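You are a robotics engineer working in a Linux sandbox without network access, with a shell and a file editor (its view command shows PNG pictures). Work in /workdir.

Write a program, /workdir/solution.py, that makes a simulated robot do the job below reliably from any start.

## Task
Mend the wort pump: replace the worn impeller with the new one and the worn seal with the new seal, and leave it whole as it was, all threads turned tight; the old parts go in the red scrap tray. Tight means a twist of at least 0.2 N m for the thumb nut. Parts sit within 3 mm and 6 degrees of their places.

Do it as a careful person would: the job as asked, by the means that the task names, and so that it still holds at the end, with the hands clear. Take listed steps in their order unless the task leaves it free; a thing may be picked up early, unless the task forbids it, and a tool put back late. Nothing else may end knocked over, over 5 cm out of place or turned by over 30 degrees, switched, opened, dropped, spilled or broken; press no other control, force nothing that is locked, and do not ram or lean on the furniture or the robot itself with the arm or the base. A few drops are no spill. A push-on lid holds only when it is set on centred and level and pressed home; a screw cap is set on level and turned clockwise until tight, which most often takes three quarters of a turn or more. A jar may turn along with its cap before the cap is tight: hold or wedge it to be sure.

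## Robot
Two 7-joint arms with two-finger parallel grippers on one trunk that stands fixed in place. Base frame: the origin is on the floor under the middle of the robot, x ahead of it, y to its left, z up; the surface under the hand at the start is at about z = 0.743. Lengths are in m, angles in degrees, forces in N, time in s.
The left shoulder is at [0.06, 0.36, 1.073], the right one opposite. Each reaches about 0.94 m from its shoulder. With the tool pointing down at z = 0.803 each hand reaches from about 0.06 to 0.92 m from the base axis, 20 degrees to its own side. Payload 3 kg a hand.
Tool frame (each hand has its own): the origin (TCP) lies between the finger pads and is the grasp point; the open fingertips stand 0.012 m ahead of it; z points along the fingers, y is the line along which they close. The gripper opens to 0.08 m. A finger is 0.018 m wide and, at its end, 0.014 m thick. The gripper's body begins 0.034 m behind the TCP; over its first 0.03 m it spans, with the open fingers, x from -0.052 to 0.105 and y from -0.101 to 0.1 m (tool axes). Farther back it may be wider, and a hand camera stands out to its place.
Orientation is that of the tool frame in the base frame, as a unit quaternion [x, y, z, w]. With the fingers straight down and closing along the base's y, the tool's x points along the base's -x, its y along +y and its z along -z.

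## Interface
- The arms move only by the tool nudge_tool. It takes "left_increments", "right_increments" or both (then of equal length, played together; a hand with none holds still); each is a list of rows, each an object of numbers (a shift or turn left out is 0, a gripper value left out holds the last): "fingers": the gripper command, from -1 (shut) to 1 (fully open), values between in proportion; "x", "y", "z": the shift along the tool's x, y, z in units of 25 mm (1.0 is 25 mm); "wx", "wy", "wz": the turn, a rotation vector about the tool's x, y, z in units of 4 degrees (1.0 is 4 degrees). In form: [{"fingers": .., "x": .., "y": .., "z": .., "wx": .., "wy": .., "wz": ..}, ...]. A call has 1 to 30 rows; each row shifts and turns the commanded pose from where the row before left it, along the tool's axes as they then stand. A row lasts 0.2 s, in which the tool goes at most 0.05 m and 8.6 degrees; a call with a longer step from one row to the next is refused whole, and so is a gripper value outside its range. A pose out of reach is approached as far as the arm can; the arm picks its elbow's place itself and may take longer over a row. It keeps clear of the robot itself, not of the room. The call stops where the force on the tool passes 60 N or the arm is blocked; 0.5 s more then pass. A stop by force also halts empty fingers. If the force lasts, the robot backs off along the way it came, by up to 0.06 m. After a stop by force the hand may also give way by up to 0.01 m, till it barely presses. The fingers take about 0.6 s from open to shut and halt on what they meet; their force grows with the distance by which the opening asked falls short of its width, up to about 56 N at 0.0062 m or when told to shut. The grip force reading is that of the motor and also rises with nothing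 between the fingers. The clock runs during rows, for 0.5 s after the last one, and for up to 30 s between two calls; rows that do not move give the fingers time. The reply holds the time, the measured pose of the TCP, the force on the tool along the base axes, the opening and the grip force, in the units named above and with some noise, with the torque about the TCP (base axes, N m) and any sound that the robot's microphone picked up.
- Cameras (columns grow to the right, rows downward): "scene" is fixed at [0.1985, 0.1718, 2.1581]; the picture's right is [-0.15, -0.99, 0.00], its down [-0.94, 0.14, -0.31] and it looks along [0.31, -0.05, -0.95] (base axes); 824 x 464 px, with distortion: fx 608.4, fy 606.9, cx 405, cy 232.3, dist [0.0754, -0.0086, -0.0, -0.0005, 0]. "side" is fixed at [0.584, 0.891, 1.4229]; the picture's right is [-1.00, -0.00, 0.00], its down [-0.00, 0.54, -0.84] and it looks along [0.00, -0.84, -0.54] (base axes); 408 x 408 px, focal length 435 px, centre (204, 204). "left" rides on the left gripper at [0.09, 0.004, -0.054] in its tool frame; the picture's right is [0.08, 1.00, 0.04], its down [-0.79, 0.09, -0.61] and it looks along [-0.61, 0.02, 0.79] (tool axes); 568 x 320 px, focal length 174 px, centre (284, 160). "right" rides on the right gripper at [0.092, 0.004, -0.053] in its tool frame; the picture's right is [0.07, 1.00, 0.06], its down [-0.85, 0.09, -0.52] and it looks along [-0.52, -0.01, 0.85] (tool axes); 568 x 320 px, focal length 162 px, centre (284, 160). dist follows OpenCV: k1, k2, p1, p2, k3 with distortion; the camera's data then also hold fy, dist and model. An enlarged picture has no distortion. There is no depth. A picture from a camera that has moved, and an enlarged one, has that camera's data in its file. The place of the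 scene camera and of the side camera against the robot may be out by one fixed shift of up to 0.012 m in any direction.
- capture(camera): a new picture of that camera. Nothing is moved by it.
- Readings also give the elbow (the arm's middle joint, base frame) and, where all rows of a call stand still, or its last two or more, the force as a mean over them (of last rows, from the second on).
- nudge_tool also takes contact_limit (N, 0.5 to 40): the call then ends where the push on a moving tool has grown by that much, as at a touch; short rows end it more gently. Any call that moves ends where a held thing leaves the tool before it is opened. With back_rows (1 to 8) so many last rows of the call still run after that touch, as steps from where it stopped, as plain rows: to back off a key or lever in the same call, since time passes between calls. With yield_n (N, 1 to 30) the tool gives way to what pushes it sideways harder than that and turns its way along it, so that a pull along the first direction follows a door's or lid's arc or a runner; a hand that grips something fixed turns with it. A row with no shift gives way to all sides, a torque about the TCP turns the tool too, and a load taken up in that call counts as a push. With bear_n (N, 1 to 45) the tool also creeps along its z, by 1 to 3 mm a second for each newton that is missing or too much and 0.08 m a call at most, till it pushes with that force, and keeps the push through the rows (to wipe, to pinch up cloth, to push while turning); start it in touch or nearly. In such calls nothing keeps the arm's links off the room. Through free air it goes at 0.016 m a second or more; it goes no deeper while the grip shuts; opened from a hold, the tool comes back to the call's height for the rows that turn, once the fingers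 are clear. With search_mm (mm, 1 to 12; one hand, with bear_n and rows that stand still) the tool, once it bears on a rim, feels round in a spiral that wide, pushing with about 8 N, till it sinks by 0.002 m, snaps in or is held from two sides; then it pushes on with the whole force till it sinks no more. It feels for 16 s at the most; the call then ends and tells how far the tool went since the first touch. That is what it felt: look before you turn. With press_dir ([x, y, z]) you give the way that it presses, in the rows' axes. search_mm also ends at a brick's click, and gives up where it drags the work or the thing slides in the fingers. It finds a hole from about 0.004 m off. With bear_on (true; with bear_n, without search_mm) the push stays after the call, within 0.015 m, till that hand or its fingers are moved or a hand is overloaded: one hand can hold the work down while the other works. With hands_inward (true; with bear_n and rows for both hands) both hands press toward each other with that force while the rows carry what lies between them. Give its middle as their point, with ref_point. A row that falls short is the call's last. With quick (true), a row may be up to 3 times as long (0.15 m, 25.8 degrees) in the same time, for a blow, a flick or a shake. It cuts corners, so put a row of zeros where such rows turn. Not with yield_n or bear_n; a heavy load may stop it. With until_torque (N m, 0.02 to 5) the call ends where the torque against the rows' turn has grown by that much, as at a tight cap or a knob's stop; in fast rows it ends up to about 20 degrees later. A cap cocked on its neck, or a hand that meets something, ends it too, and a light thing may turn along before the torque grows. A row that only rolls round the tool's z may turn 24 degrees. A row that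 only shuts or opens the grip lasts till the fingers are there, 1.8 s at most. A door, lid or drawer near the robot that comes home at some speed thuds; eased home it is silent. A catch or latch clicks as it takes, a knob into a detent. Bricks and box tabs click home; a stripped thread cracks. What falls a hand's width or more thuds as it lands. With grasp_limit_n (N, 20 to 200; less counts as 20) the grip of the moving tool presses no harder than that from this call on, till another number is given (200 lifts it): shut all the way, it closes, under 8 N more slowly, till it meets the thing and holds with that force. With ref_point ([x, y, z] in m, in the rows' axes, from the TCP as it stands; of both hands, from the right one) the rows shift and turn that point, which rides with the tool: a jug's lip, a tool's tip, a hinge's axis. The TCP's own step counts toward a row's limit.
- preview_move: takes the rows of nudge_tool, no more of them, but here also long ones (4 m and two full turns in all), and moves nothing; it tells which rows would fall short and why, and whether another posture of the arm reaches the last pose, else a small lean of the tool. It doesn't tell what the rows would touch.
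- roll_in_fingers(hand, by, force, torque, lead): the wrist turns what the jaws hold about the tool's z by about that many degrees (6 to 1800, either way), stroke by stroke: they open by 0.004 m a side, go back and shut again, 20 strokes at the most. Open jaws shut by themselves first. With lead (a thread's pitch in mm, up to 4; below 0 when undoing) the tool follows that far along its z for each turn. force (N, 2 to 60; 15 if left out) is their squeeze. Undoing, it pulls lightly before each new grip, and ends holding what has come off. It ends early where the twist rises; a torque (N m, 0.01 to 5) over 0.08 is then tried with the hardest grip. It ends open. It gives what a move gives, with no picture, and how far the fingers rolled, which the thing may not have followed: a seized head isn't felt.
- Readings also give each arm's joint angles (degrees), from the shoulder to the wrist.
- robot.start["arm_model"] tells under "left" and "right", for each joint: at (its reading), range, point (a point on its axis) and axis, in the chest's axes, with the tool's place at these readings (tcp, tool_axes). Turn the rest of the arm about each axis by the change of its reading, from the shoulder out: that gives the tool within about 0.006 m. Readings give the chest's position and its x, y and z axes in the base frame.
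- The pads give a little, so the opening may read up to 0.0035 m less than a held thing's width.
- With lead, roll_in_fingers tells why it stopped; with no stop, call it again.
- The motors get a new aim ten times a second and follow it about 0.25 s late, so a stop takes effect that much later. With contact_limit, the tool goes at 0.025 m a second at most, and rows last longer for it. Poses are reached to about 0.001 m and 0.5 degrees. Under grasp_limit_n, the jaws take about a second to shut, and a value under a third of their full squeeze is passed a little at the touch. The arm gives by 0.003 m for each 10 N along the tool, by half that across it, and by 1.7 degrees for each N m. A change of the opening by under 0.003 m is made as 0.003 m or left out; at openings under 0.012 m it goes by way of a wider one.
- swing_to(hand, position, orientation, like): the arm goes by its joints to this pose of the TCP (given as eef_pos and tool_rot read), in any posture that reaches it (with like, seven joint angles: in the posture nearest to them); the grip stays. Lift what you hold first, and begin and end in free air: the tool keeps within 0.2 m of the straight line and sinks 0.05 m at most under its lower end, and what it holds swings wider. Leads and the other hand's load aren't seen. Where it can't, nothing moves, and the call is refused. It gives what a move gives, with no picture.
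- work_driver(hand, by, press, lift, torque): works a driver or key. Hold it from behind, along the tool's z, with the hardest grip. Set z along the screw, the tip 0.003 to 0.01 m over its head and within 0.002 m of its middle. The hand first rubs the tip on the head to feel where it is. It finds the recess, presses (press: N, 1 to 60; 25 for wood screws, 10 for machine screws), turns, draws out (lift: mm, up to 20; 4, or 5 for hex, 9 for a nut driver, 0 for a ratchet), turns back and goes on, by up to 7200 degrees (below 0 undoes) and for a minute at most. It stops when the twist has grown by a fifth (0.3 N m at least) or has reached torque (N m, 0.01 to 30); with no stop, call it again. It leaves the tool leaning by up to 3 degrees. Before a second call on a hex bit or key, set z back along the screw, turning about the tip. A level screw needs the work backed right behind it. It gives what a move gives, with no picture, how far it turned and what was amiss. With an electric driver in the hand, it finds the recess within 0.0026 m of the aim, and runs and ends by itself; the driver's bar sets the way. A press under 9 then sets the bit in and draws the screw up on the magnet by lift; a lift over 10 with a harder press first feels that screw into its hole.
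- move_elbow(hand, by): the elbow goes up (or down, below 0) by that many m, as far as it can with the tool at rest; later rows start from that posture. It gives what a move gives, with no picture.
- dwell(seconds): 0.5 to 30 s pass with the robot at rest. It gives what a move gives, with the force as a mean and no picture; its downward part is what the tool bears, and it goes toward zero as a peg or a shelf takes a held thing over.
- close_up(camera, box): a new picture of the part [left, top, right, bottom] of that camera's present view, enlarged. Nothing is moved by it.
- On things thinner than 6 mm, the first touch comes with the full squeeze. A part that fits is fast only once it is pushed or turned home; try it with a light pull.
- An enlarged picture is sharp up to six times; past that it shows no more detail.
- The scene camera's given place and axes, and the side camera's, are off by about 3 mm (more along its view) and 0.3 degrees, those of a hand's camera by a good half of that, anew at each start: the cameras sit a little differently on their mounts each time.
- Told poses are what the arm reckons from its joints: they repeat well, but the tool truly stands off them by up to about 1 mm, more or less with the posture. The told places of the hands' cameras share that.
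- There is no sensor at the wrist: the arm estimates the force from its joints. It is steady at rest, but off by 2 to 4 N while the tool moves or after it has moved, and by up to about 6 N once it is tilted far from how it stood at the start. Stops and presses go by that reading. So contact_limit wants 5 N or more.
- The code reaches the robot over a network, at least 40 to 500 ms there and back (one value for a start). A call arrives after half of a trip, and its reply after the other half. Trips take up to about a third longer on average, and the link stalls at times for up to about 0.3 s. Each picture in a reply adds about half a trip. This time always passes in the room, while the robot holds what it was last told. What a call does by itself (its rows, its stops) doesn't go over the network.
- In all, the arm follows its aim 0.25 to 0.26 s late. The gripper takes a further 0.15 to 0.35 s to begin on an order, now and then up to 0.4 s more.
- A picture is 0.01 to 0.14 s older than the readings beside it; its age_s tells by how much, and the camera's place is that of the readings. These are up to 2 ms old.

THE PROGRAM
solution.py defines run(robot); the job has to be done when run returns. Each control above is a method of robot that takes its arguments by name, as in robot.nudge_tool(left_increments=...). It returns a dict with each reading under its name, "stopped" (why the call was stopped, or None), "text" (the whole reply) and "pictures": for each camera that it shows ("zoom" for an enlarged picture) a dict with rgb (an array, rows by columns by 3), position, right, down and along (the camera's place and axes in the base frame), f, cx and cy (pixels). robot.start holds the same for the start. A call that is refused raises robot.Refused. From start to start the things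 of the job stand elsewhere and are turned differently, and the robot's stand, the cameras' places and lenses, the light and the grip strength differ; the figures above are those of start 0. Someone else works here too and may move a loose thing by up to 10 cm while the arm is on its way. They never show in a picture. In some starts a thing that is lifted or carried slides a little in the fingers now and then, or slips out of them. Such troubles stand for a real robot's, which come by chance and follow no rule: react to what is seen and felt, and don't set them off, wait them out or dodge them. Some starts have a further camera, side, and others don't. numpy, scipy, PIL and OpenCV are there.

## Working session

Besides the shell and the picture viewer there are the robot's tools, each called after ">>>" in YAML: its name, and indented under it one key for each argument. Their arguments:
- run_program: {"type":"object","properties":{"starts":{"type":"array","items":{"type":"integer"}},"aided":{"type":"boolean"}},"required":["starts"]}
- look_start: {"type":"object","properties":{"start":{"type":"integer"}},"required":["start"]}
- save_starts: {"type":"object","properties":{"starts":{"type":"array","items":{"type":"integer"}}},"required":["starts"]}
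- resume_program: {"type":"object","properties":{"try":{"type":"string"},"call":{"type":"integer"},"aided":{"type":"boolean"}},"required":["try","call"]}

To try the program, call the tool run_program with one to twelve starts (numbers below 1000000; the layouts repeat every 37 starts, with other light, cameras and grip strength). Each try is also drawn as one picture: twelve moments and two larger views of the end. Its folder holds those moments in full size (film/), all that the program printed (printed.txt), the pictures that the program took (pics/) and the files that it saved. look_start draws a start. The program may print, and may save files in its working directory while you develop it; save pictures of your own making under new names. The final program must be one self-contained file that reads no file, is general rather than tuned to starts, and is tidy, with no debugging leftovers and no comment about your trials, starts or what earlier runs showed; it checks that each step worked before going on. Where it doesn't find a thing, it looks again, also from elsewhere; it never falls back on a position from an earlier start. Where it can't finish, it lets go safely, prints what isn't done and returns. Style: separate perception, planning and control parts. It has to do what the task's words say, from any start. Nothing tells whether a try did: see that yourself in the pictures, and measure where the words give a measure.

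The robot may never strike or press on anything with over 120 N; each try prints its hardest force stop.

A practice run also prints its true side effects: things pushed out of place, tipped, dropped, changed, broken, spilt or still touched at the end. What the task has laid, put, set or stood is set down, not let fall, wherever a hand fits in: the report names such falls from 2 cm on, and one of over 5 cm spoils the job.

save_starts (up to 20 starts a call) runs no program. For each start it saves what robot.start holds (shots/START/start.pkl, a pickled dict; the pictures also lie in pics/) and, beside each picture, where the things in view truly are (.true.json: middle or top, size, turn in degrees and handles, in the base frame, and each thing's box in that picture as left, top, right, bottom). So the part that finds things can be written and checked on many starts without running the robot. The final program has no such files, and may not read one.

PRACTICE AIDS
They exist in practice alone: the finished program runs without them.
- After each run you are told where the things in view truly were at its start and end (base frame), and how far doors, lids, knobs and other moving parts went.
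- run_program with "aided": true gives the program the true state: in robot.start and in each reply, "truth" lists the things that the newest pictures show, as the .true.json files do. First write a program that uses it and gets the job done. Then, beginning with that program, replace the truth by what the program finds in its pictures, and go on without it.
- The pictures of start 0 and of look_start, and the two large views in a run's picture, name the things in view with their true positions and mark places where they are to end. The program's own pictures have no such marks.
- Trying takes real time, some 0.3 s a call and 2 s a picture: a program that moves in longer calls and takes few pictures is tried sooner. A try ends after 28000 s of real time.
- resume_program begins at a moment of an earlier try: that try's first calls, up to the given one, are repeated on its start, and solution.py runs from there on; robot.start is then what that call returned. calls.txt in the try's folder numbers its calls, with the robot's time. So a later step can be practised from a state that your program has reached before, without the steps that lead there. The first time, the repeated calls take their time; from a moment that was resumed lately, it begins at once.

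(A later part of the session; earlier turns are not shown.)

```bash
cd /workdir; cat src/1_head.py src/3_plan.py
```

```text
"""Mend the wort pump: new impeller and seal in, worn ones in the scrap tray, cover back on and nuts tight.

After the model of the work come four parts: perception (pictures to places), planning (places to hand poses),
control (hand poses to robot calls) and the job, which strings them together and checks each step.
Lengths are in m and angles in degrees, in the robot's base frame.
"""
from collections import namedtuple
from functools import cached_property, partial
from itertools import permutations, product

import cv2
import numpy as np
from scipy import ndimage
from scipy.optimize import least_squares
from scipy.spatial.transform import Rotation

# ======================================================================================================
# Model
# ======================================================================================================

# The pump at scale 1; the scale is measured. *_Z are heights over the table.
PLATE_SIDE, PLATE_R, PLATE_Z, FLANGE_R, FLANGE_Z = 0.144, 0.09, 0.005, 0.063, 0.1295
SEAT_Z, SPIGOT_R, SPIGOT_Z, PIN_Z = 0.1343, 0.0247, 0.143, 0.156
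STUD_CIRCLE, STUD_ANGLES, STUD_Z = 0.05145, np.array([180, 65, -65]), 0.160
BETWEEN_STUDS = np.array([22, 32, 43, 90, 137, 148, 158])
IMPELLER_Z, COVER_Z, INLET_R, BORE_R, LUG_R = 0.157, 0.2058, 0.0115, 0.0083, 0.0092
NUT_SEATED_Z, NUT_ENTERED_Z, PITCH = 0.1886, 0.195, 0.001

# Each kind of part at scale 1: its size, how wide it is between the fingers and how far below its top it is taken.
Kind = namedtuple('Kind', 'radius height top_radius foot_radius grip_width grip_depth')
NUT = Kind(0.0136, 0.0412, 0.0136, 0.0075, 0.026, 0.002)
COVER = Kind(0.073, 0.0665, 0.0127, 0.039, 0.023, 0.0152)
IMPELLER = Kind(0.0226, 0.0433, 0.0226, 0.0161, 0.044, -0.001)
SEAL = Kind(0.030, 0.005, 0.030, 0.030, 0.005, -0.0078)
# The tilts in which each kind comes to rest: upright, on its side and on its head.
LYING = 77.5
TILTS = {NUT: (0, LYING, 180), IMPELLER: (0, LYING, 180), COVER: (0, 106, 117), SEAL: (0,)}

# The surroundings, which do not scale.
ROUGH_TABLE_Z = 0.743
WORK_MIDDLE, WORK_REACH = (0.68, 0.0), (0.48, 0.85)       # the part of the room ahead that is looked at
REST_H, TRAY_FLOOR, TRAY_H = 0.016, 0.004, 0.033

FINGERTIP = 0.012      # how far the fingertips stand ahead of the TCP
SIDES = ('left', 'right')
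UP = np.array([0.0, 0.0, 1.0])

# A hand pose: the TCP, the turn about the vertical and the lean about the fingers' closing line.
Pose = namedtuple('Pose', 'pos yaw lean')
# Where a part belongs on the pump: the middle of its top and its yaw.
Seat = namedtuple('Seat', 'top yaw')
# The scrap tray: the middle of its floor, the heading of its long side and its size.
Tray = namedtuple('Tray', 'middle yaw length width')


class Trouble(Exception):
    """A step did not work."""


class Refusal(Trouble):
    """The robot refused a call."""


class Missing(Trouble):
    """A part was looked for everywhere in vain."""


class Pump:
    """The fixed body of the pump: the foot of its axis, its scale and the heading of the cover's outlet."""

    def __init__(self, foot, scale, outlet):
        self.foot, self.scale, self.outlet = foot, scale, outlet

    def axis(self, height):
        return self.foot + height * self.scale * UP

    def studs(self, height):
        return self.axis(height) + STUD_CIRCLE * self.scale * heading(self.outlet + STUD_ANGLES)

    def carries(self, part):
        return bool(apart(part.top, self.foot) < FLANGE_R * self.scale and part.top[2] > self.axis(FLANGE_Z)[2])

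    def between_studs(self, angle):
        """The nearest direction to this one in which fingers on either side of the axis clear the studs."""
        return angle + min(wrap(self.outlet + BETWEEN_STUDS - angle, 180), key=abs)


class Part:
    """A loose part as last known: the middle of its top, and its own axes, of which the last points up when it stands."""

    def __init__(self, name, kind, scale, seat=None, fitted=False):
        self.name, self.kind, self.scale = name, kind, scale
        self.radius, self.height, self.top_radius, self.foot_radius, self.grip_width, self.grip_depth = scale * np.array(kind)
        self.seat = seat
        self.top, self.axes = (seat.top, about_z(seat.yaw)) if seat else (None, np.eye(3))
        self.fitted = fitted        # whether it is on the pump
        self.felt = fitted          # whether its place is known better than one picture can tell
        self.lost = False           # whether it has to be searched for

    foot = property(lambda self: self.top - self.height * self.axes[:, 2])
    middle = property(lambda self: (self.top + self.foot) / 2)
    yaw = property(lambda self: bearing(self.axes[:, 0]))
    tilt = property(lambda self: tilt_of(self.axes))
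    worn = property(lambda self: self.name.startswith('worn'))
    fallen = property(lambda self: self.kind is not SEAL and self.tilt > 45)

    def rise(self, tilt):
        """How high the middle of its top is over its lowest point, at this tilt."""
        tilt = np.radians(tilt)
        return max(self.height * np.cos(tilt) + self.foot_radius * np.sin(tilt), self.top_radius * np.sin(tilt))


def heading(angle):
    """Level unit vectors at these angles from the x axis."""
    angle = np.radians(angle)
    return np.stack([np.cos(angle), np.sin(angle), np.zeros_like(angle)], axis=-1)


def bearing(vector):
    return float(np.degrees(np.arctan2(vector[1], vector[0])))


def wrap(angle, period=360):
    return (angle + period / 2) % period - period / 2


def unit(vectors):
    return vectors / np.linalg.norm(vectors, axis=-1, keepdims=True)


def at(point, z):
    """The point at height z over or under this one."""
    return np.array([point[0], point[1], z])


def apart(a, b):
    """Level distance."""
    return np.linalg.norm(np.asarray(a)[..., :2] - np.asarray(b)[..., :2], axis=-1)


def about_z(angle):
    return np.column_stack([heading(float(angle)), heading(angle + 90.0), UP])


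def about(axis, angle):
    return Rotation.from_rotvec(angle * axis, degrees=True).as_matrix()


def tilt_of(axes):
    return np.degrees(np.arccos(np.clip(axes[2, 2], -1, 1)))


def lean_of(tool):
    return np.degrees(np.arcsin(-tool[2, 0]))


def tool_axes(pose):
    return Rotation.from_euler('ZY', [pose.yaw, -pose.lean], degrees=True).as_matrix() @ np.diag([-1.0, 1.0, -1.0])


def shifted(pose, by):
    return pose._replace(pos=pose.pos + by)


def raised(pose, by):
    return shifted(pose, by * UP)


def turn_between(a, b):
    return np.hypot(a.yaw - b.yaw, a.lean - b.lean)


def line(start, end, step, turn):
    """Evenly spaced poses after start, up to end, no more than step and turn apart."""
    count = max(np.linalg.norm(end.pos - start.pos) / step, turn_between(start, end) / turn)
    shares = np.linspace(0, 1, int(np.ceil(max(count, 1))) + 1)[1:]
    return [Pose(*(a + (b - a) * share for a, b in zip(start, end))) for share in shares]


# ======================================================================================================
# Planning
# ======================================================================================================

UPPER_ARM, FOREARM, ARM_FOLDED, ARM_SPAN, WRIST_BACK, WRIST_ASIDE = 0.327, 0.393, 0.225, 0.713, 0.207, 0.088
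WRIST_BENT_BACK = -28       # as far as the sixth joint is used
YAW_RANGE = {'left': (-190, 100), 'right': (-100, 190)}     # from the bearing of the hand off its shoulder
LEAN_RANGE = (-62, 32)      # with a standing part on the table; above 0 the hand's camera goes down
LOW_LEANS = (-45, 20)       # the same with a flat or fallen one
GRIP_LEANS = (0, 12, -12, 20, -22, 26, 32, -32, 42, -42, -52)

# The hand as balls (x, y, z, radius) in its tool frame: palm, its back, plug, camera with its bracket, and neck.
HAND_BALLS = np.array([(x, y, -0.052, 0.018) for x in (-0.008, 0.008) for y in np.linspace(-0.084, 0.084, 9)]
                      + [(0, y, z, 0.026) for y in (-0.08, -0.05, 0.05, 0.08) for z in (-0.08, -0.13)]
                      + [(-0.042, y, -0.058, 0.014) for y in (-0.005, 0.012)]
                      + [(0.089, 0, -0.062, 0.027), (0.05, 0, -0.085, 0.02), (0, 0, -0.13, 0.055), (0, 0, -0.2, 0.06)])
# One shut finger: the face of its tip, its pad and its root.
FINGER_BALLS = np.array([(x, y, 0.0105, 0.0015) for x in np.linspace(-0.008, 0.008, 5) for y in np.linspace(0.001, 0.013, 4)]
                        + [(0, 0.009, -0.004, 0.009), (0, 0.016, -0.022, 0.012)])
LONG_WAY = 0.12         # from this distance on an empty hand is swung by the joints, and may stray and sink

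Grip = namedtuple('Grip', 'reach pose room')
Strokes = namedtuple('Strokes', 'reach lean low high')


class Bench:
    """What is known of the table and the things on it. Obstacles are posts: upright cylinders (x, y, top, radius)."""

    def __init__(self, pump, tray, parts, spots, clutter):
        self.pump, self.tray, self.parts = pump, tray, parts
        self.spots = spots          # places on the table, well inside its edges
        self.clutter = clutter      # posts of the things that are no part of the job

    @property
    def table_z(self):
        return self.pump.foot[2]

    def adopt(self, part):
        """Count a part that was mapped as clutter among the parts. A seal's rest stays, as a place to keep off."""
        self.parts.append(part)
        self.clutter = self.clutter[apart(self.clutter, part.top) > part.radius + 0.042]
        if part.kind is SEAL:
            self.clutter = np.vstack([self.clutter, (*at(part.top, self.table_z), 0.055)])

    def shun(self, place, radius):
        """Nothing is to be put down here again."""
        self.spots = self.spots[apart(self.spots, place) > radius]

    def move_tray(self, tray):
        """What lies in the tray goes along with it."""
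        turn = about_z(tray.yaw - self.tray.yaw)
        for part in self.parts:
            if self.in_tray(part.middle) and part.foot[2] < self.table_z + TRAY_H:
                part.top, part.axes = tray.middle + turn @ (part.top - self.tray.middle), turn @ part.axes
        self.tray = tray

    def floor_z(self, point):
        """The height of the pump's base plate, the tray's floor or the table, whichever is at this point."""
        if np.abs((point - self.pump.foot) @ about_z(self.pump.outlet))[:2].max() < PLATE_SIDE / 2 * self.pump.scale:
            return self.pump.axis(PLATE_Z)[2]
        return self.tray.middle[2] if self.in_tray(point) else self.table_z

    def in_tray(self, point, margin=0.0):
        inside = np.abs((point - self.tray.middle) @ about_z(self.tray.yaw))[:2] + margin
        return bool(np.all(inside < [self.tray.length / 2, self.tray.width / 2]))

    def posts(self, *without):
        pump, tray = self.pump, self.tray
        posts = [(*pump.axis(top), radius * pump.scale)
                 for top, radius in ((PLATE_Z, PLATE_R), (FLANGE_Z, FLANGE_R), (SPIGOT_Z, SPIGOT_R))]
        posts += [(*top, 0.003) for top in (pump.axis(PIN_Z), *pump.studs(STUD_Z))]
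        along, across = (tray.length / 2 - 0.003) * heading(tray.yaw), (tray.width / 2 - 0.003) * heading(tray.yaw + 90)
        for wall, run in ((along, across), (-along, across), (across, along), (-across, along)):
            posts += [(*at(tray.middle + wall + share * run, self.table_z + TRAY_H), 0.004)
                      for share in np.linspace(-1, 1, 15)]
        for part in self.parts:
            if part not in without and part.kind is COVER and not part.fallen:
                posts += [(*part.top, INLET_R * part.scale), (*part.top - 0.036 * part.scale * UP, part.radius)]
            elif part not in without:
                posts += [(*end + radius * np.sin(np.radians(part.tilt)) * UP, radius)
                          for end, radius in ((part.top, part.radius), (part.foot, part.foot_radius))]
        return np.vstack([posts, self.clutter])


class Hold:
    """How a part sits in a hand: its top and axes in the tool frame, and the hand's lean for setting it down.

    That is upright if the hand can lean so far, else on its side; the cover rocks upright from halfway there.
    Fallen scrap, and what is held by its ends, stays as it is.
    """

    def __init__(self, part, pos, tool, seen=None):
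        self.part, self.top, self.axes = part, (part.top - pos) @ tool, tool.T @ part.axes
        self.seen = seen        # the top and axes as the hand's camera sees them
        lean = wrap(np.degrees(np.arctan2(-self.axes[0, 2], -self.axes[2, 2])) + 60) - 60
        if part.fallen and (part.worn or abs(self.axes[1, 2]) > 0.7):
            self.lean = lean_of(tool)
        elif part.fallen and part.kind is COVER:
            self.lean = np.clip(lean, *LOW_LEANS)
        elif part.fallen and not LEAN_RANGE[0] - 8 < lean < LEAN_RANGE[1] + 8:
            self.lean = np.clip(lean - np.sign(lean) * LYING, *LOW_LEANS)
        else:
            self.lean = np.clip(lean, *(LOW_LEANS if part.kind is SEAL else LEAN_RANGE)) * (abs(lean) > 1.5)
        set_down = tool_axes(Pose(pos, 0.0, self.lean)) @ self.axes
        self.turn = bearing(set_down[:, 0])      # the part's yaw less the hand's
        self.tilt = tilt_of(set_down)
        self.depth = part.rise(self.tilt)

    def pose_for(self, top, yaw):
        """The hand pose with this yaw that holds the part upright with its top there."""
        pose = Pose(top, yaw, self.lean)
        return shifted(pose, -tool_axes(pose) @ self.top)

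    def placed(self, pos, tool):
        """The part's top and axes with the hand there."""
        return pos + tool @ self.top, tool @ self.axes

    def balls(self, pose):
        """Balls round the part's lower rim."""
        top, axes = self.placed(pose.pos, tool_axes(pose))
        rim = (self.part.radius - 0.005) * heading(np.arange(0, 360, 30)) - (self.part.height - 0.005) * UP
        return np.column_stack([top + rim @ axes.T, np.full(len(rim), 0.005)])


class Reach:
    """Where one arm can go and what room it takes."""

    def __init__(self, side, shoulder):
        self.side, self.shoulder, self.table_z = side, shoulder, ROUGH_TABLE_Z

    def wrist(self, pose):
        along = tool_axes(pose)[:, 2]
        neck = pose.pos - WRIST_BACK * along
        inward = self.shoulder - neck
        return neck + WRIST_ASIDE * unit(inward - (inward @ along) * along)

    def _arm_angles(self, pose):
        """With the elbow up: the arm's bearing and the slopes of upper arm and forearm."""
        offset = self.wrist(pose) - self.shoulder
        length = np.clip(np.linalg.norm(offset), ARM_FOLDED, ARM_SPAN)
        slope = np.arctan2(offset[2], np.hypot(*offset[:2]))
        bends = [np.arccos((near ** 2 + length ** 2 - far ** 2) / (2 * near * length))
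                 for near, far in ((UPPER_ARM, FOREARM), (FOREARM, UPPER_ARM))]
        return bearing(offset), slope + bends[0], slope - bends[1]

    def _elbow_and_wrist(self, pose):
        turn, *slopes = self._arm_angles(pose)
        limbs = [length * (np.cos(slope) * heading(turn) + np.sin(slope) * UP)
< truncated lines 328-331 >
...f, pose):
        """Joint angles near those that reach the pose with the elbow up and the upper arm not twisted."""
        turn, upper, fore = self._arm_angles(pose)
        upper, fore, mirror = np.degrees(upper), np.degrees(fore), np.sign(self.shoulder[1])
        outward = pose.lean * np.cos(np.radians(pose.yaw - turn))
        return [-mirror * turn, 75 - upper, 0, upper - fore + 27, 0, fore + 78 - outward, mirror * (pose.yaw - turn)]

    def slack(self, pose):
        """How much farther the arm could stretch."""
        return ARM_SPAN - np.linalg.norm(self.wrist(pose) - self.shoulder)

    def allows(self, pose):
        """Whether the pose is in reach, with the hand's body clear of the table and of the other arm's shoulder."""
        tool = tool_axes(pose)
        lowest = pose.pos[2] + (HAND_BALLS[:, :3] @ tool[2] - HAND_BALLS[:, 3]).min()
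        return (0 <= self.slack(pose) < ARM_SPAN - ARM_FOLDED and self.posture(pose)[5] > WRIST_BENT_BACK
                and lowest > self.table_z + 0.006 and apart(pose.pos - 0.3 * tool[:, 2], self.shoulder * [1, -1, 1]) > 0.23)

    def yaws(self, point, period, phase=0.0):
        """The yaws, whole periods from phase, that the wrist can take at this point."""
        low, high = bearing(point - self.shoulder) + np.array(YAW_RANGE[self.side])
        return np.arange(low + (phase - low) % period, high, period)

    def strain(self, pose):
        """From 0 with the wrist in the middle of its turn to 1 at either end."""
        low, high = YAW_RANGE[self.side]
        return abs(2 * (pose.yaw - bearing(pose.pos - self.shoulder)) - low - high) / (high - low)

    def nearest(self, pose):
        """The pose drawn level toward the shoulder until it is in reach."""
        return shifted(pose, 1.15 * min(self.slack(pose), 0) * heading(bearing(pose.pos - self.shoulder)))

    def balls(self, pose, opening=None, hold=None):
        """The hand and forearm as balls in the base frame; with the fingers if an opening is given, and with the load.

        Near the wrist, the forearm bulges toward the other arm.
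        """
        local, tool = HAND_BALLS, tool_axes(pose)
        if opening is not None:
            finger = FINGER_BALLS + [0, opening / 2, 0, 0]
            local = np.vstack([local, finger, finger * [1, -1, 1, 1]])
        elbow, wrist = self._elbow_and_wrist(pose)
        forearm = np.linspace(wrist, elbow - 0.06 * UP, 7)
        bulge = forearm[:3] + 0.08 * np.sign(self.shoulder[1]) * unit(np.cross(tool[:, 2], pose.pos - wrist))
        balls = [np.column_stack([pose.pos + local[:, :3] @ tool.T, local[:, 3]]), [(*point, 0.06) for point in (*bulge, *forearm)]]
        return np.vstack(balls + ([hold.balls(pose)] if hold else []))

    def rest(self):
        """A pose beside the work, out of the scene camera's way."""
        return Pose(self.shoulder + [0.22, 0.24 * np.sign(self.shoulder[1]), 0.05], 0.0, 0.0)


def gap(balls, posts):
    """The least distance between any ball and any post; below 0 where they overlap."""
    out = apart(balls[:, None], posts) - posts[:, 3]
    up = balls[:, None, 2] - posts[:, 2]
    distance = np.where((out > 0) & (up > 0), np.hypot(out, up), np.maximum(out, up))
    return float((distance - balls[:, None, 3]).min())


def best_pose(reach, poses, posts, opening, hold=None, cost=None, least=0.002):
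    """Of the poses in reach and at least so clear of the posts, the one with fair room and least cost; else None."""
    cost = cost or reach.strain
    rated = [(gap(reach.balls(pose, opening, hold), posts), cost(pose), pose) for pose in poses if reach.allows(pose)]
    rated = [(min(room, 0.02) - 0.01 * price, pose) for room, price, pose in rated if room > least and price < np.inf]
    return max(rated, key=lambda entry: entry[0])[1] if rated else None


def plan_path(reach, start, goal, bench, hold=None):
    """The corners of a way up, across and down that clears everything. A load is carried as low as it can be."""
    def corners(z):
        return [raised(pose, max(z - pose.pos[2], 0)) for pose in (start, goal)] + [goal]

    posts, distance = bench.posts(hold and hold.part), apart(start.pos, goal.pos)
    hang = max(FINGERTIP, hold.depth + hold.top[2] if hold else 0)
    near = apart(np.linspace(start.pos, goal.pos, 12)[:, None], posts).min(axis=0) < 0.3
    safe = posts[near, 2].max(initial=bench.table_z + 0.05) + hang + 0.07
    if distance < 0.005 and abs(start.yaw - goal.yaw) + abs(start.lean - goal.lean) < 5:
        return corners(max(start.pos[2], goal.pos[2]))
    if hold or distance < LONG_WAY:
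        margin = 0.015 if distance < LONG_WAY else 0.025
        for z in np.arange(max(start.pos[2], goal.pos[2]), safe, 0.01):
            up, over, _ = corners(z)
            if all(gap(reach.balls(pose, 0.06, hold), posts) > margin for pose in [up] + line(up, over, 0.02, 12)):
                return corners(z)
    return corners(safe)


def touch_pose(reach, point, lean):
    """The pose, facing away from the shoulder, in which the lowest part of the fingertips is at this point."""
    pose = Pose(point, bearing(point - reach.shoulder), lean)
    return shifted(pose, -tool_axes(pose) @ (0.008 * np.sign(lean), 0, FINGERTIP))


def least_lean(reach, points, spare=0.0):
    """The least lean with which the fingertips reach all these points, with so much to spare."""
    return next((lean for lean in range(0, 20, 4) if all(reach.slack(touch_pose(reach, point, lean)) > spare for point in points)), 20)


def opening_for(part):
    if part.kind is COVER:
        return part.grip_width + 0.018
    return max(part.grip_width, part.fallen * part.height) + (0.018 if part.kind is NUT else 0.015)


def width_in(grip, part):
    """How wide the part is between the fingers in this grip."""
    if not part.fallen:
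        return part.grip_width
    if part.kind is COVER:
        return 2 * LUG_R * part.scale
    if part.tilt > 150:
        return 2 * part.foot_radius
    return part.height if abs(tool_axes(grip)[:, 1] @ part.axes[:, 2]) > 0.7 else part.grip_width


def wall_grip(seal, yaw, quarter, lean):
    """The pose with the seal's wall between the fingertips, on the side a quarter turn from the hand's yaw."""
    out = unit(np.cross(seal.axes[:, 2], heading(yaw + quarter - 90)))
    return Pose(seal.top + (seal.radius - seal.grip_width / 2) * out - seal.grip_depth * UP, yaw, lean)


def grip_poses(reach, part, lean):
    """The ways to take a part: a seal by its wall, an impeller by two vane tips or aslant by its disc, the others by the top.

    One that lies on its side is taken across its head or by its ends, one that stands on its head by its foot,
    and a fallen cover by its highest lug.
    """
    point = part.top - part.grip_depth * UP
    if part.kind is SEAL:
        return [wall_grip(part, yaw, quarter, lean) for yaw in reach.yaws(point, 15) for quarter in (-90, 90)]
    if not part.fallen:
        if part.kind is IMPELLER and (part.fitted or not lean):
            return [Pose(point, yaw, lean) for yaw in reach.yaws(point, 60, part.yaw + 90)]
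        return [Pose(point - 0.005 * (part.kind is IMPELLER) * UP, yaw, lean) for yaw in reach.yaws(point, 15, part.yaw)]
    head, way = part.top - 0.008 * part.axes[:, 2], bearing(part.axes[:, 2])
    if part.kind is COVER:
        lugs = part.foot + part.scale * (STUD_CIRCLE * heading(STUD_ANGLES) + 0.004 * UP) @ part.axes.T
        holds = [(lugs[lugs[:, 2].argmax()] - 0.006 * UP, 180, way)]
    elif part.tilt > 150:
        holds = [(part.foot - 0.008 * UP, 15, 0)]
    else:
        holds = [(head, 180, way), (at(part.middle, head[2]), 180, way + 90)]
    poses = [Pose(point, yaw, lean) for point, period, phase in holds for yaw in reach.yaws(point, period, phase)]
    return [shifted(pose, -0.0055 * tool_axes(pose)[:, 2]) for pose in poses]


def plan_grip(reaches, part, bench, lean, cost, failed):
    """Which arm takes a part, and how; else None.

    If it can be: unlike the grips that failed, so that a fallen part can be turned up, with room to spare,
    with this lean and by the first arm.
    """
    posts, tilts = bench.posts(part), [35 if part.kind is COVER else part.tilt - 65] * int(part.fallen) + [np.inf]
    wishes = [*product((failed, []), tilts, (0.007, 0.002, -0.002)), *product((failed, []), tilts, [-0.01])]
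    for (shunned, tilt, least), more, reach in product(wishes, GRIP_LEANS, reaches):
        poses = [pose for pose in grip_poses(reach, part, lean + more)
                 if Hold(part, pose.pos, tool_axes(pose)).tilt < tilt and all(turn_between(pose, bad) > 25 for bad in shunned)]
        pose = best_pose(reach, poses, posts, opening_for(part), cost=None if part.fallen else cost, least=least)
        if pose:
            return Grip(reach, pose, least)
    return None


def amend_grip(grip, part, bench):
    """The pose most like the planned one, now that the part has been seen from near; else None."""
    reach, planned, room = grip
    return best_pose(reach, grip_poses(reach, part, planned.lean), bench.posts(part), opening_for(part), least=min(room - 0.001, -0.003),
                     cost=lambda pose: abs(pose.yaw - planned.yaw) / 20 + apart(pose.pos, planned.pos) / 0.01)


def plan_perched_grip(reach, seal, bench):
    """The pose and opening for taking a seal that lies askew on the pump, with only its wall between the fingers; else None."""
    posts = bench.posts(seal)
    for opening, deeper in product((opening_for(seal), 0.013), (0.0025, 0.001, -0.0005)):
        poses = [raised(wall_grip(seal, yaw, quarter, 0.0), -deeper) for yaw in reach.yaws(seal.top, 3) for quarter in (-90, 90)]
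        poses = [pose for pose in poses if gap(reach.balls(pose, seal.grip_width), posts) > 0.001]
        pose = best_pose(reach, poses, posts, opening, cost=lambda pose: 0.1 * reach.strain(pose), least=0.001)
        if pose:
            return pose, opening
    return None


def plan_spots(reaches, part, bench):
    """Roomy places on the table, near the pump, where all these arms can easily take the part; the best first.

    The way there should not lead over another loose part.
    """
    posts = bench.posts(part)
    room = (apart(bench.spots[:, None], posts) - posts[:, 3] - 0.04 * (posts[:, 2] > bench.table_z + 0.08)).min(axis=1)
    distance = np.array([apart(bench.spots, reach.shoulder) for reach in reaches])
    slack = np.minimum(ARM_SPAN + WRIST_ASIDE - 0.01 - distance, distance - 0.28).min(axis=0)
    merit = np.minimum(room - part.radius, 0.075) + 0.5 * np.minimum(slack, 0.1) - 0.15 * apart(bench.spots, bench.pump.foot)
    ways = np.linspace(bench.pump.foot, bench.spots, 15)
    merit -= 0.02 * sum(apart(ways, other.middle).min(axis=0) < part.radius + other.radius + 0.01
                        for other in bench.parts if other is not part and not other.fitted)
    fit = (room > part.radius + 0.015) & (slack > 0.04)
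    return [at(spot, bench.table_z) for spot in bench.spots[fit][distinct_best(merit[fit], bench.spots[fit], 6, 0.04)]]


def plan_set_down(reach, hold, yaw, places, bench):
    """The hand pose that stands the held part on one of these places, with little turning from this yaw; else None.

    A part that has yet to be turned up is laid a quarter turn round, to offer other grips.
    """
    turn = 90 if hold.tilt > 45 and not hold.part.worn else 0
    poses = [hold.pose_for(place + hold.depth * UP, turned) for place in places for turned in reach.yaws(place, 15, yaw)]
    return best_pose(reach, poses, bench.posts(hold.part), opening_for(hold.part), hold, least=0.005,
                     cost=lambda pose: abs(abs(pose.yaw - yaw) - turn) / 360 + 0.3 * reach.strain(pose))


def tray_places(reach, part, tray):
    """Places in the near half of the tray and in the far half.

    If the arm has to stretch for the far ones, they are drawn nearer and kept for the impeller, which is held higher up.
    """
    away = heading(tray.yaw) * np.copysign(1, heading(tray.yaw) @ (tray.middle - reach.shoulder))
    near, far = (tray.middle + along * tray.length * away for along in (-0.22, 0.22))
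    draw = np.clip(-reach.slack(Pose(far, 0.0, 0.0)), 0, 0.018)
    halves = [far - draw * away] if draw and part.kind is IMPELLER else [near, far - draw * away]
    return [half + across * heading(tray.yaw + 90) for half in halves for across in (0, -0.009, 0.009)]


def plan_search(part, bench, changes, reach=0.13):
    """Patches (middle, reach) of the level surfaces on which a part may be, from where it was last known outward.

    Returns the likely ones, which are there and at changes in the picture that no other part accounts for,
    and those that cover the whole table.
    """
    def on_table(middles, half):
        return [(middle, half) for middle in middles if np.abs(bench.spots - middle).max(axis=1).min() < half + 0.1]

    others = [other for other in bench.parts if other is not part and not other.lost]
    likely = on_table([at(place, bench.table_z) for place in changes
                       if all(apart(place, other.middle) > other.radius - 0.005 for other in others)], 0.04)
    likely += on_table([at(part.middle, bench.table_z)] if part.lost else [], 0.08)
    every = on_table(at(part.top, bench.table_z) + box_of_shifts((0.55, 0.8, 0), 2 * reach), reach + 0.01)
    if part.lost and apart(part.top, bench.pump.foot) < reach:
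        every += [(part.seat.top - part.height * UP, 0.01), (bench.pump.axis(FLANGE_Z), FLANGE_R)]
    return [sorted(patches, key=lambda patch: np.linalg.norm(patch[0] - part.foot)) for patches in (likely, every)]


def plan_lookout(reach, place, bench):
    """A pose high over the place, with the hand's camera on the side away from the pump."""
    posts = bench.posts()
    point = reach.shoulder + max(apart(place, reach.shoulder), 0.28) * heading(bearing(place - reach.shoulder))
    point = at(point, posts[apart(posts, point) < 0.25, 2].max(initial=bench.table_z + 0.15) + 0.08)
    yaw = min(reach.yaws(point, 15)[2:-2], key=lambda yaw: abs(wrap(yaw - bearing(bench.pump.foot - place))))
    return reach.nearest(Pose(point, yaw, 0.0))


def plan_strokes(reaches, top, posts, leans=(0, 4, -4, 7, -7, 10, -10, 13, -13, 16, -16)):
    """The arm, its lean, and the lowest and highest yaw for turning a nut whose top is here."""
    options = []
    for lean, reach in product(leans, reaches):
        yaws = reach.yaws(top, 5)
        runs, count = ndimage.label([reach.slack(Pose(top + 0.02 * UP, yaw, lean)) >= 0
                                     and gap(reach.balls(Pose(top, yaw, lean)), posts) > 0.005 for yaw in yaws])
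        spans = [yaws[runs == run + 1] for run in range(count)]
        options += [(np.ptp(span) - 5 * abs(lean), Strokes(reach, lean, span[0], span[-1])) for span in spans if len(span) > 9]
        if any(merit > 170 for merit, _ in options):
            break
    if not options:
        raise Trouble('a nut is out of reach')
    return max(options, key=lambda option: option[0])[1]
```

```bash
cd /workdir; cat src/4_control.py
```

```text
# ======================================================================================================
# Control
# ======================================================================================================

FULL_GRIP = 200
TOUCH, JAMMED, HARDEST = 7, 46, 52      # the push that counts as a touch, as a jam, and at which pressing ends, in N
STIFFNESS, SWAY = 1500, 0.2     # a pressing hand gives upward (N/m), and by this share of that outward from its shoulder


class Link:
    """Passes calls to the robot and keeps the newest readings."""

    def __init__(self, robot):
        self.robot, self.readings = robot, dict(robot.start)

    def call(self, name, **arguments):
        try:
            reply = getattr(self.robot, name)(**arguments)
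        except self.robot.Refused as refusal:
            raise Refusal(f'{name} was refused: {refusal}') from refusal
        self.readings.update(reply)
        return reply


class Arm:
    """Moves one hand. Rows add to the commanded pose, which is not read out, so it is tracked here as the aim."""

    def __init__(self, link, side):
        self.link, self.side = link, side
        chest = np.array(link.readings['chest position'])
        self.reach = Reach(side, chest + link.readings['arm_model'][side]['point'][0])
        self.hold = None
        self.take_aim()

    def _read(self, name):
        return np.array(self.link.readings[f'{self.side}_{name}'], float)

    pos = property(lambda self: self._read('eef_pos'))
    axes = property(lambda self: Rotation.from_quat(self._read('tool_rot')).as_matrix())
    width = property(lambda self: float(self._read('width')))
    force = property(lambda self: self._read('ft_force'))
    twist = property(lambda self: self._read('torque')[2])
    lag = property(lambda self: self.pos[2] - self.aim.pos[2])

    @property
    def pose(self):
        """The measured pose; the last joint tells which whole turn the yaw is in."""
        axes = self.axes
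        roll = self._read('joint angles')[6] * (1 if self.side == 'left' else -1)
        rough = bearing(self.pos - self.reach.shoulder) + roll
        return Pose(self.pos, rough + wrap(bearing(axes[:, 1]) - 90 - rough), lean_of(axes))

    def centred(self, point):
        """The point moved to midway between the fingers, where the middle of a gripped thing must be."""
        closing = heading(self.pose.yaw + 90)
        return point + closing * (closing @ (self.pos - point))

    def take_aim(self):
        """Reckon the next move from where the hand is measured to be."""
        self.aim, self._aim_axes, self._free_moves = self.pose, self.axes, 0
        if abs(self.aim.lean) < 2:
            self.aim = self.aim._replace(lean=0.0)

    def _trim_aim(self):
        """In free air the hand stands at its aim, give or take friction: average that out over the moves."""
        error = self.pos - self.aim.pos
        self._free_moves = 1 if np.linalg.norm(error) > 0.002 else min(self._free_moves + 1, 8)
        turn = Rotation.from_matrix(self._aim_axes.T @ self.axes).as_rotvec()
        self.aim = shifted(self.aim, error / self._free_moves)
        self._aim_axes = self._aim_axes @ Rotation.from_rotvec(turn / self._free_moves).as_matrix()

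    def nudge(self, rows, **options):
        return self._call('nudge_tool', **{f'{self.side}_increments': rows}, **options)

    def _call(self, name, **arguments):
        """Returns why the hand stopped short, or None."""
        reply = self.link.call(name, **arguments)
        stopped = reply['stopped'] or ('out of reach' if 'out of reach' in reply['text'] else None)
        if self.hold:
            part = self.hold.part
            part.top, part.axes = self.hold.placed(self.pos, self.axes)
            if 'left the tool' in (stopped or '') or self.width < 0.4 * part.grip_width:
                self.hold, part.lost = None, True
                self.take_aim()
                raise Trouble(f'the {part.name} slipped out of the fingers')
        return stopped

    def _rows(self, poses):
        """The rows that lead from the aim through these poses."""
        rows, pos, axes = [], self.aim.pos, self._aim_axes
        for pose in poses:
            shift = axes.T @ (pose.pos - pos) / 0.025
            turn = Rotation.from_matrix(axes.T @ tool_axes(pose)).as_rotvec(degrees=True) / 4
            rows.append(dict(zip(('x', 'y', 'z', 'wx', 'wy', 'wz'), np.round([*shift, *turn], 6).tolist())))
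            pos, axes = pose.pos, tool_axes(pose)
        return rows

    def _way(self, corners, step, turn):
        """Poses from corner to corner, as far as they are in reach."""
        return [self.reach.nearest(pose) for start, end in zip([self.aim] + corners, corners) for pose in line(start, end, step, turn)]

    def follow(self, poses, opening=None, **limits):
        """Go through the poses, a row each, with the fingers going to this opening. Returns why it stopped short, or None."""
        for first in range(0, len(poses), 30):
            rows, end = self._rows(poses[first:first + 30]), poses[:first + 30][-1]
            if opening is not None:
                rows[0]['fingers'] = self._fingers(opening)
            stopped = self.nudge(rows, **limits)
            if stopped and "row's line" in stopped and np.linalg.norm(end.pos - self.aim.pos) > 0.001:
                way = unit(end.pos - self.aim.pos)
                self.aim = shifted(self.aim, way * (way @ (self.pos - self.aim.pos)))
            elif stopped:
                self.take_aim()
            if stopped:
                return stopped
            self.aim, self._aim_axes = end, tool_axes(end)
        return None

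    def move(self, pose, step=0.01, turn=8, **options):
        return self.follow(line(self.aim, pose, step, turn), **options)

    def can_fly(self, corners):
        rows = self._rows(self._way(corners, 0.06, 24)[:30])
        return 'fall short' not in self.link.call('preview_move', **{f'{self.side}_increments': rows})['text']

    def fly(self, corners, opening=None):
        """Go through free air from corner to corner; gently with a load."""
        poses = self._way(corners, 0.018 if self.hold else 0.03, 8)
        stopped = self.follow(poses, opening)
        if stopped and np.linalg.norm(self.pos - poses[-1].pos) > 0.005:
            raise Trouble(f'the {self.side} hand was stopped on its way: {stopped}')
        self._trim_aim()

    def travel(self, up, over, goal, opening=None):
        """Fly up, across and down. The joints take an empty hand a long way, which undoes the twist that rows give the arm."""
        if up.pos[2] > self.aim.pos[2] + 0.001:
            self.fly([up])
        if apart(up.pos, over.pos) > LONG_WAY and not self.hold:
            self._swing(self.reach.nearest(over))
        self.fly([over, goal], opening)

    def _swing(self, pose):
        """Go to the pose by the joints, if the robot finds a way."""
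        try:
            stopped = self._call('swing_to', hand=self.side, position=pose.pos.tolist(),
                                 orientation=Rotation.from_matrix(tool_axes(pose)).as_quat().tolist(),
                                 like=[float(angle) for angle in self.reach.posture(pose)])
        except Refusal:
            return
        self.take_aim()
        if stopped:
            raise Trouble(f'the {self.side} hand was stopped on its way: {stopped}')

    def creep(self, pose, step=0.004):
        """Go slowly toward the pose. Returns whether something was met."""
        return bool(self.move(pose, step, contact_limit=TOUCH))

    def touch(self, pose):
        """Creep at a pace fit to meet something hard."""
        return self.creep(pose, 0.0018)

    def roll(self, yaw, rise=0.0, **limits):
        """Turn about the vertical, rising evenly. Returns why the hand stopped short, or None."""
        end = raised(self.aim, rise)._replace(yaw=yaw)
        if self.aim.lean:
            return self.move(end, **limits)
        return self.follow([self.aim] + line(self.aim, end, 0.01, 22.5), **limits)

    def push(self, depth):
        """Aim this far below the present aim (above it if negative). Returns whether the hand goes along."""
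        before, self._free_moves = self.pos[2], 0
        self.move(raised(self.aim, -depth), step=0.003)
        return (before - self.pos[2]) / depth > 0.55

    def press(self, home, most):
        """Push down along the line through this pose until the hand stalls, or lags by most. Returns whether it got there.

        What jams on the way is wiggled.
        """
        inward, trim = heading(bearing(self.reach.shoulder - home.pos)), np.zeros(3)
        sunk, near, stalled = 0.0, False, False
        while (near or self.lag < most) and not stalled:
            left = self.pos[2] - home.pos[2]
            depth = np.clip(min(left, most - self.lag, (JAMMED - self.force[2]) / STIFFNESS), 0.003, 0.009)
            aim = home.pos + trim + SWAY * (self.lag + depth - min(sunk, depth)) * inward
            stopped = self.move(home._replace(pos=at(aim, self.aim.pos[2] - depth)), step=0.003)
            if self.force[2] > JAMMED and self.pos[2] > home.pos[2] + 0.002:
                self.stir(0.0, 0.002)
            miss = self.pos - home.pos
            trim += 0.7 * (self.force / (4 * STIFFNESS) - miss)
            sunk, near = left - miss[2], -0.0025 < miss[2] < 0.002
            stalled = stopped or self.force[2] > HARDEST or (sunk < 0.0007 and miss[2] < 0.002 and self.lag > 0.005)
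        self.move(home._replace(pos=at(home.pos + trim, self.pos[2])))
        self._free_moves = 0
        return bool(near)

    def ease(self):
        """Stop pushing or pulling."""
        self.move(self.aim._replace(pos=at(self.aim.pos, self.pos[2])))

    def stir(self, depth, radius):
        """Aim this much lower and circle in a widening spiral, so that what the fingers hold slips onto its seat."""
        middle = raised(self.aim, -depth)
        self.follow([shifted(middle, share * radius * heading(1080 * share)) for share in np.linspace(0.15, 1, 24)] + [middle])

    def feel_for_hole(self, force, reach_mm):
        """Bear down and feel round in a spiral until the held part sinks."""
        down = -self.axes[2]
        self.nudge([{'x': 0.0}] * 2, bear_n=force, search_mm=reach_mm, press_dir=down.tolist())
        self.take_aim()

    @staticmethod
    def _fingers(opening):
        return float(np.clip(opening / 0.04 - 1, -1, 1))

    def open(self, opening):
        self.hold = None
        self.nudge([{'fingers': self._fingers(opening)}], grasp_limit_n=FULL_GRIP)

    def shut(self, force=FULL_GRIP, opening=0.0):
        """Returns the width of what is held."""
        self.nudge([{'fingers': self._fingers(opening)}], grasp_limit_n=force)
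        return self.width


class Camera:
    """Takes pictures with the scene camera, or with the one on an arm's hand."""

    def __init__(self, link, name, arm=None):
        self.link, self.name, self.arm = link, name, arm
        self.error = np.zeros(3)        # true place less told place; of a hand's camera, in tool axes
        self._lessons = 0
        self.first, self._first_frame = self._view(link.robot.start['pictures'][name]), self._frame()

    def _frame(self):
        return (self.arm.pos, self.arm.axes) if self.arm else (np.zeros(3), np.eye(3))

    def _view(self, picture):
        pos, axes = self._frame()
        return View(picture, axes @ self.error, (pos, axes, self.arm.width) if self.arm else None)

    def learn(self, miss):
        """Take into the mean error that a thing was truly this far from where it was seen."""
        self._lessons += 1
        self.error = self.error + miss @ self._frame()[1] / self._lessons

    def whole(self):
        return self._view(self.link.call('capture', camera=self.name)['pictures'][self.name])

    def close(self, point, radius):
        """An enlarged view of what lies within radius of the point."""
        (pos, axes), (first_pos, first_axes) = self._frame(), self._first_frame
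        point = first_pos + first_axes @ axes.T @ (point - pos)
        size = np.array(self.first.rgb.shape[1::-1])
        half = np.minimum(max(radius * self.first.focal[0] / max(self.first.depth(point), 0.01), size[1] / 12), size / 2)
        middle = np.clip(self.first.pixels(point), half, size - half)
        box = np.round([*(middle - half), *(middle + half)]).astype(int).tolist()
        return self._view(self.link.call('close_up', camera=self.name, box=box)['pictures']['zoom'])
```

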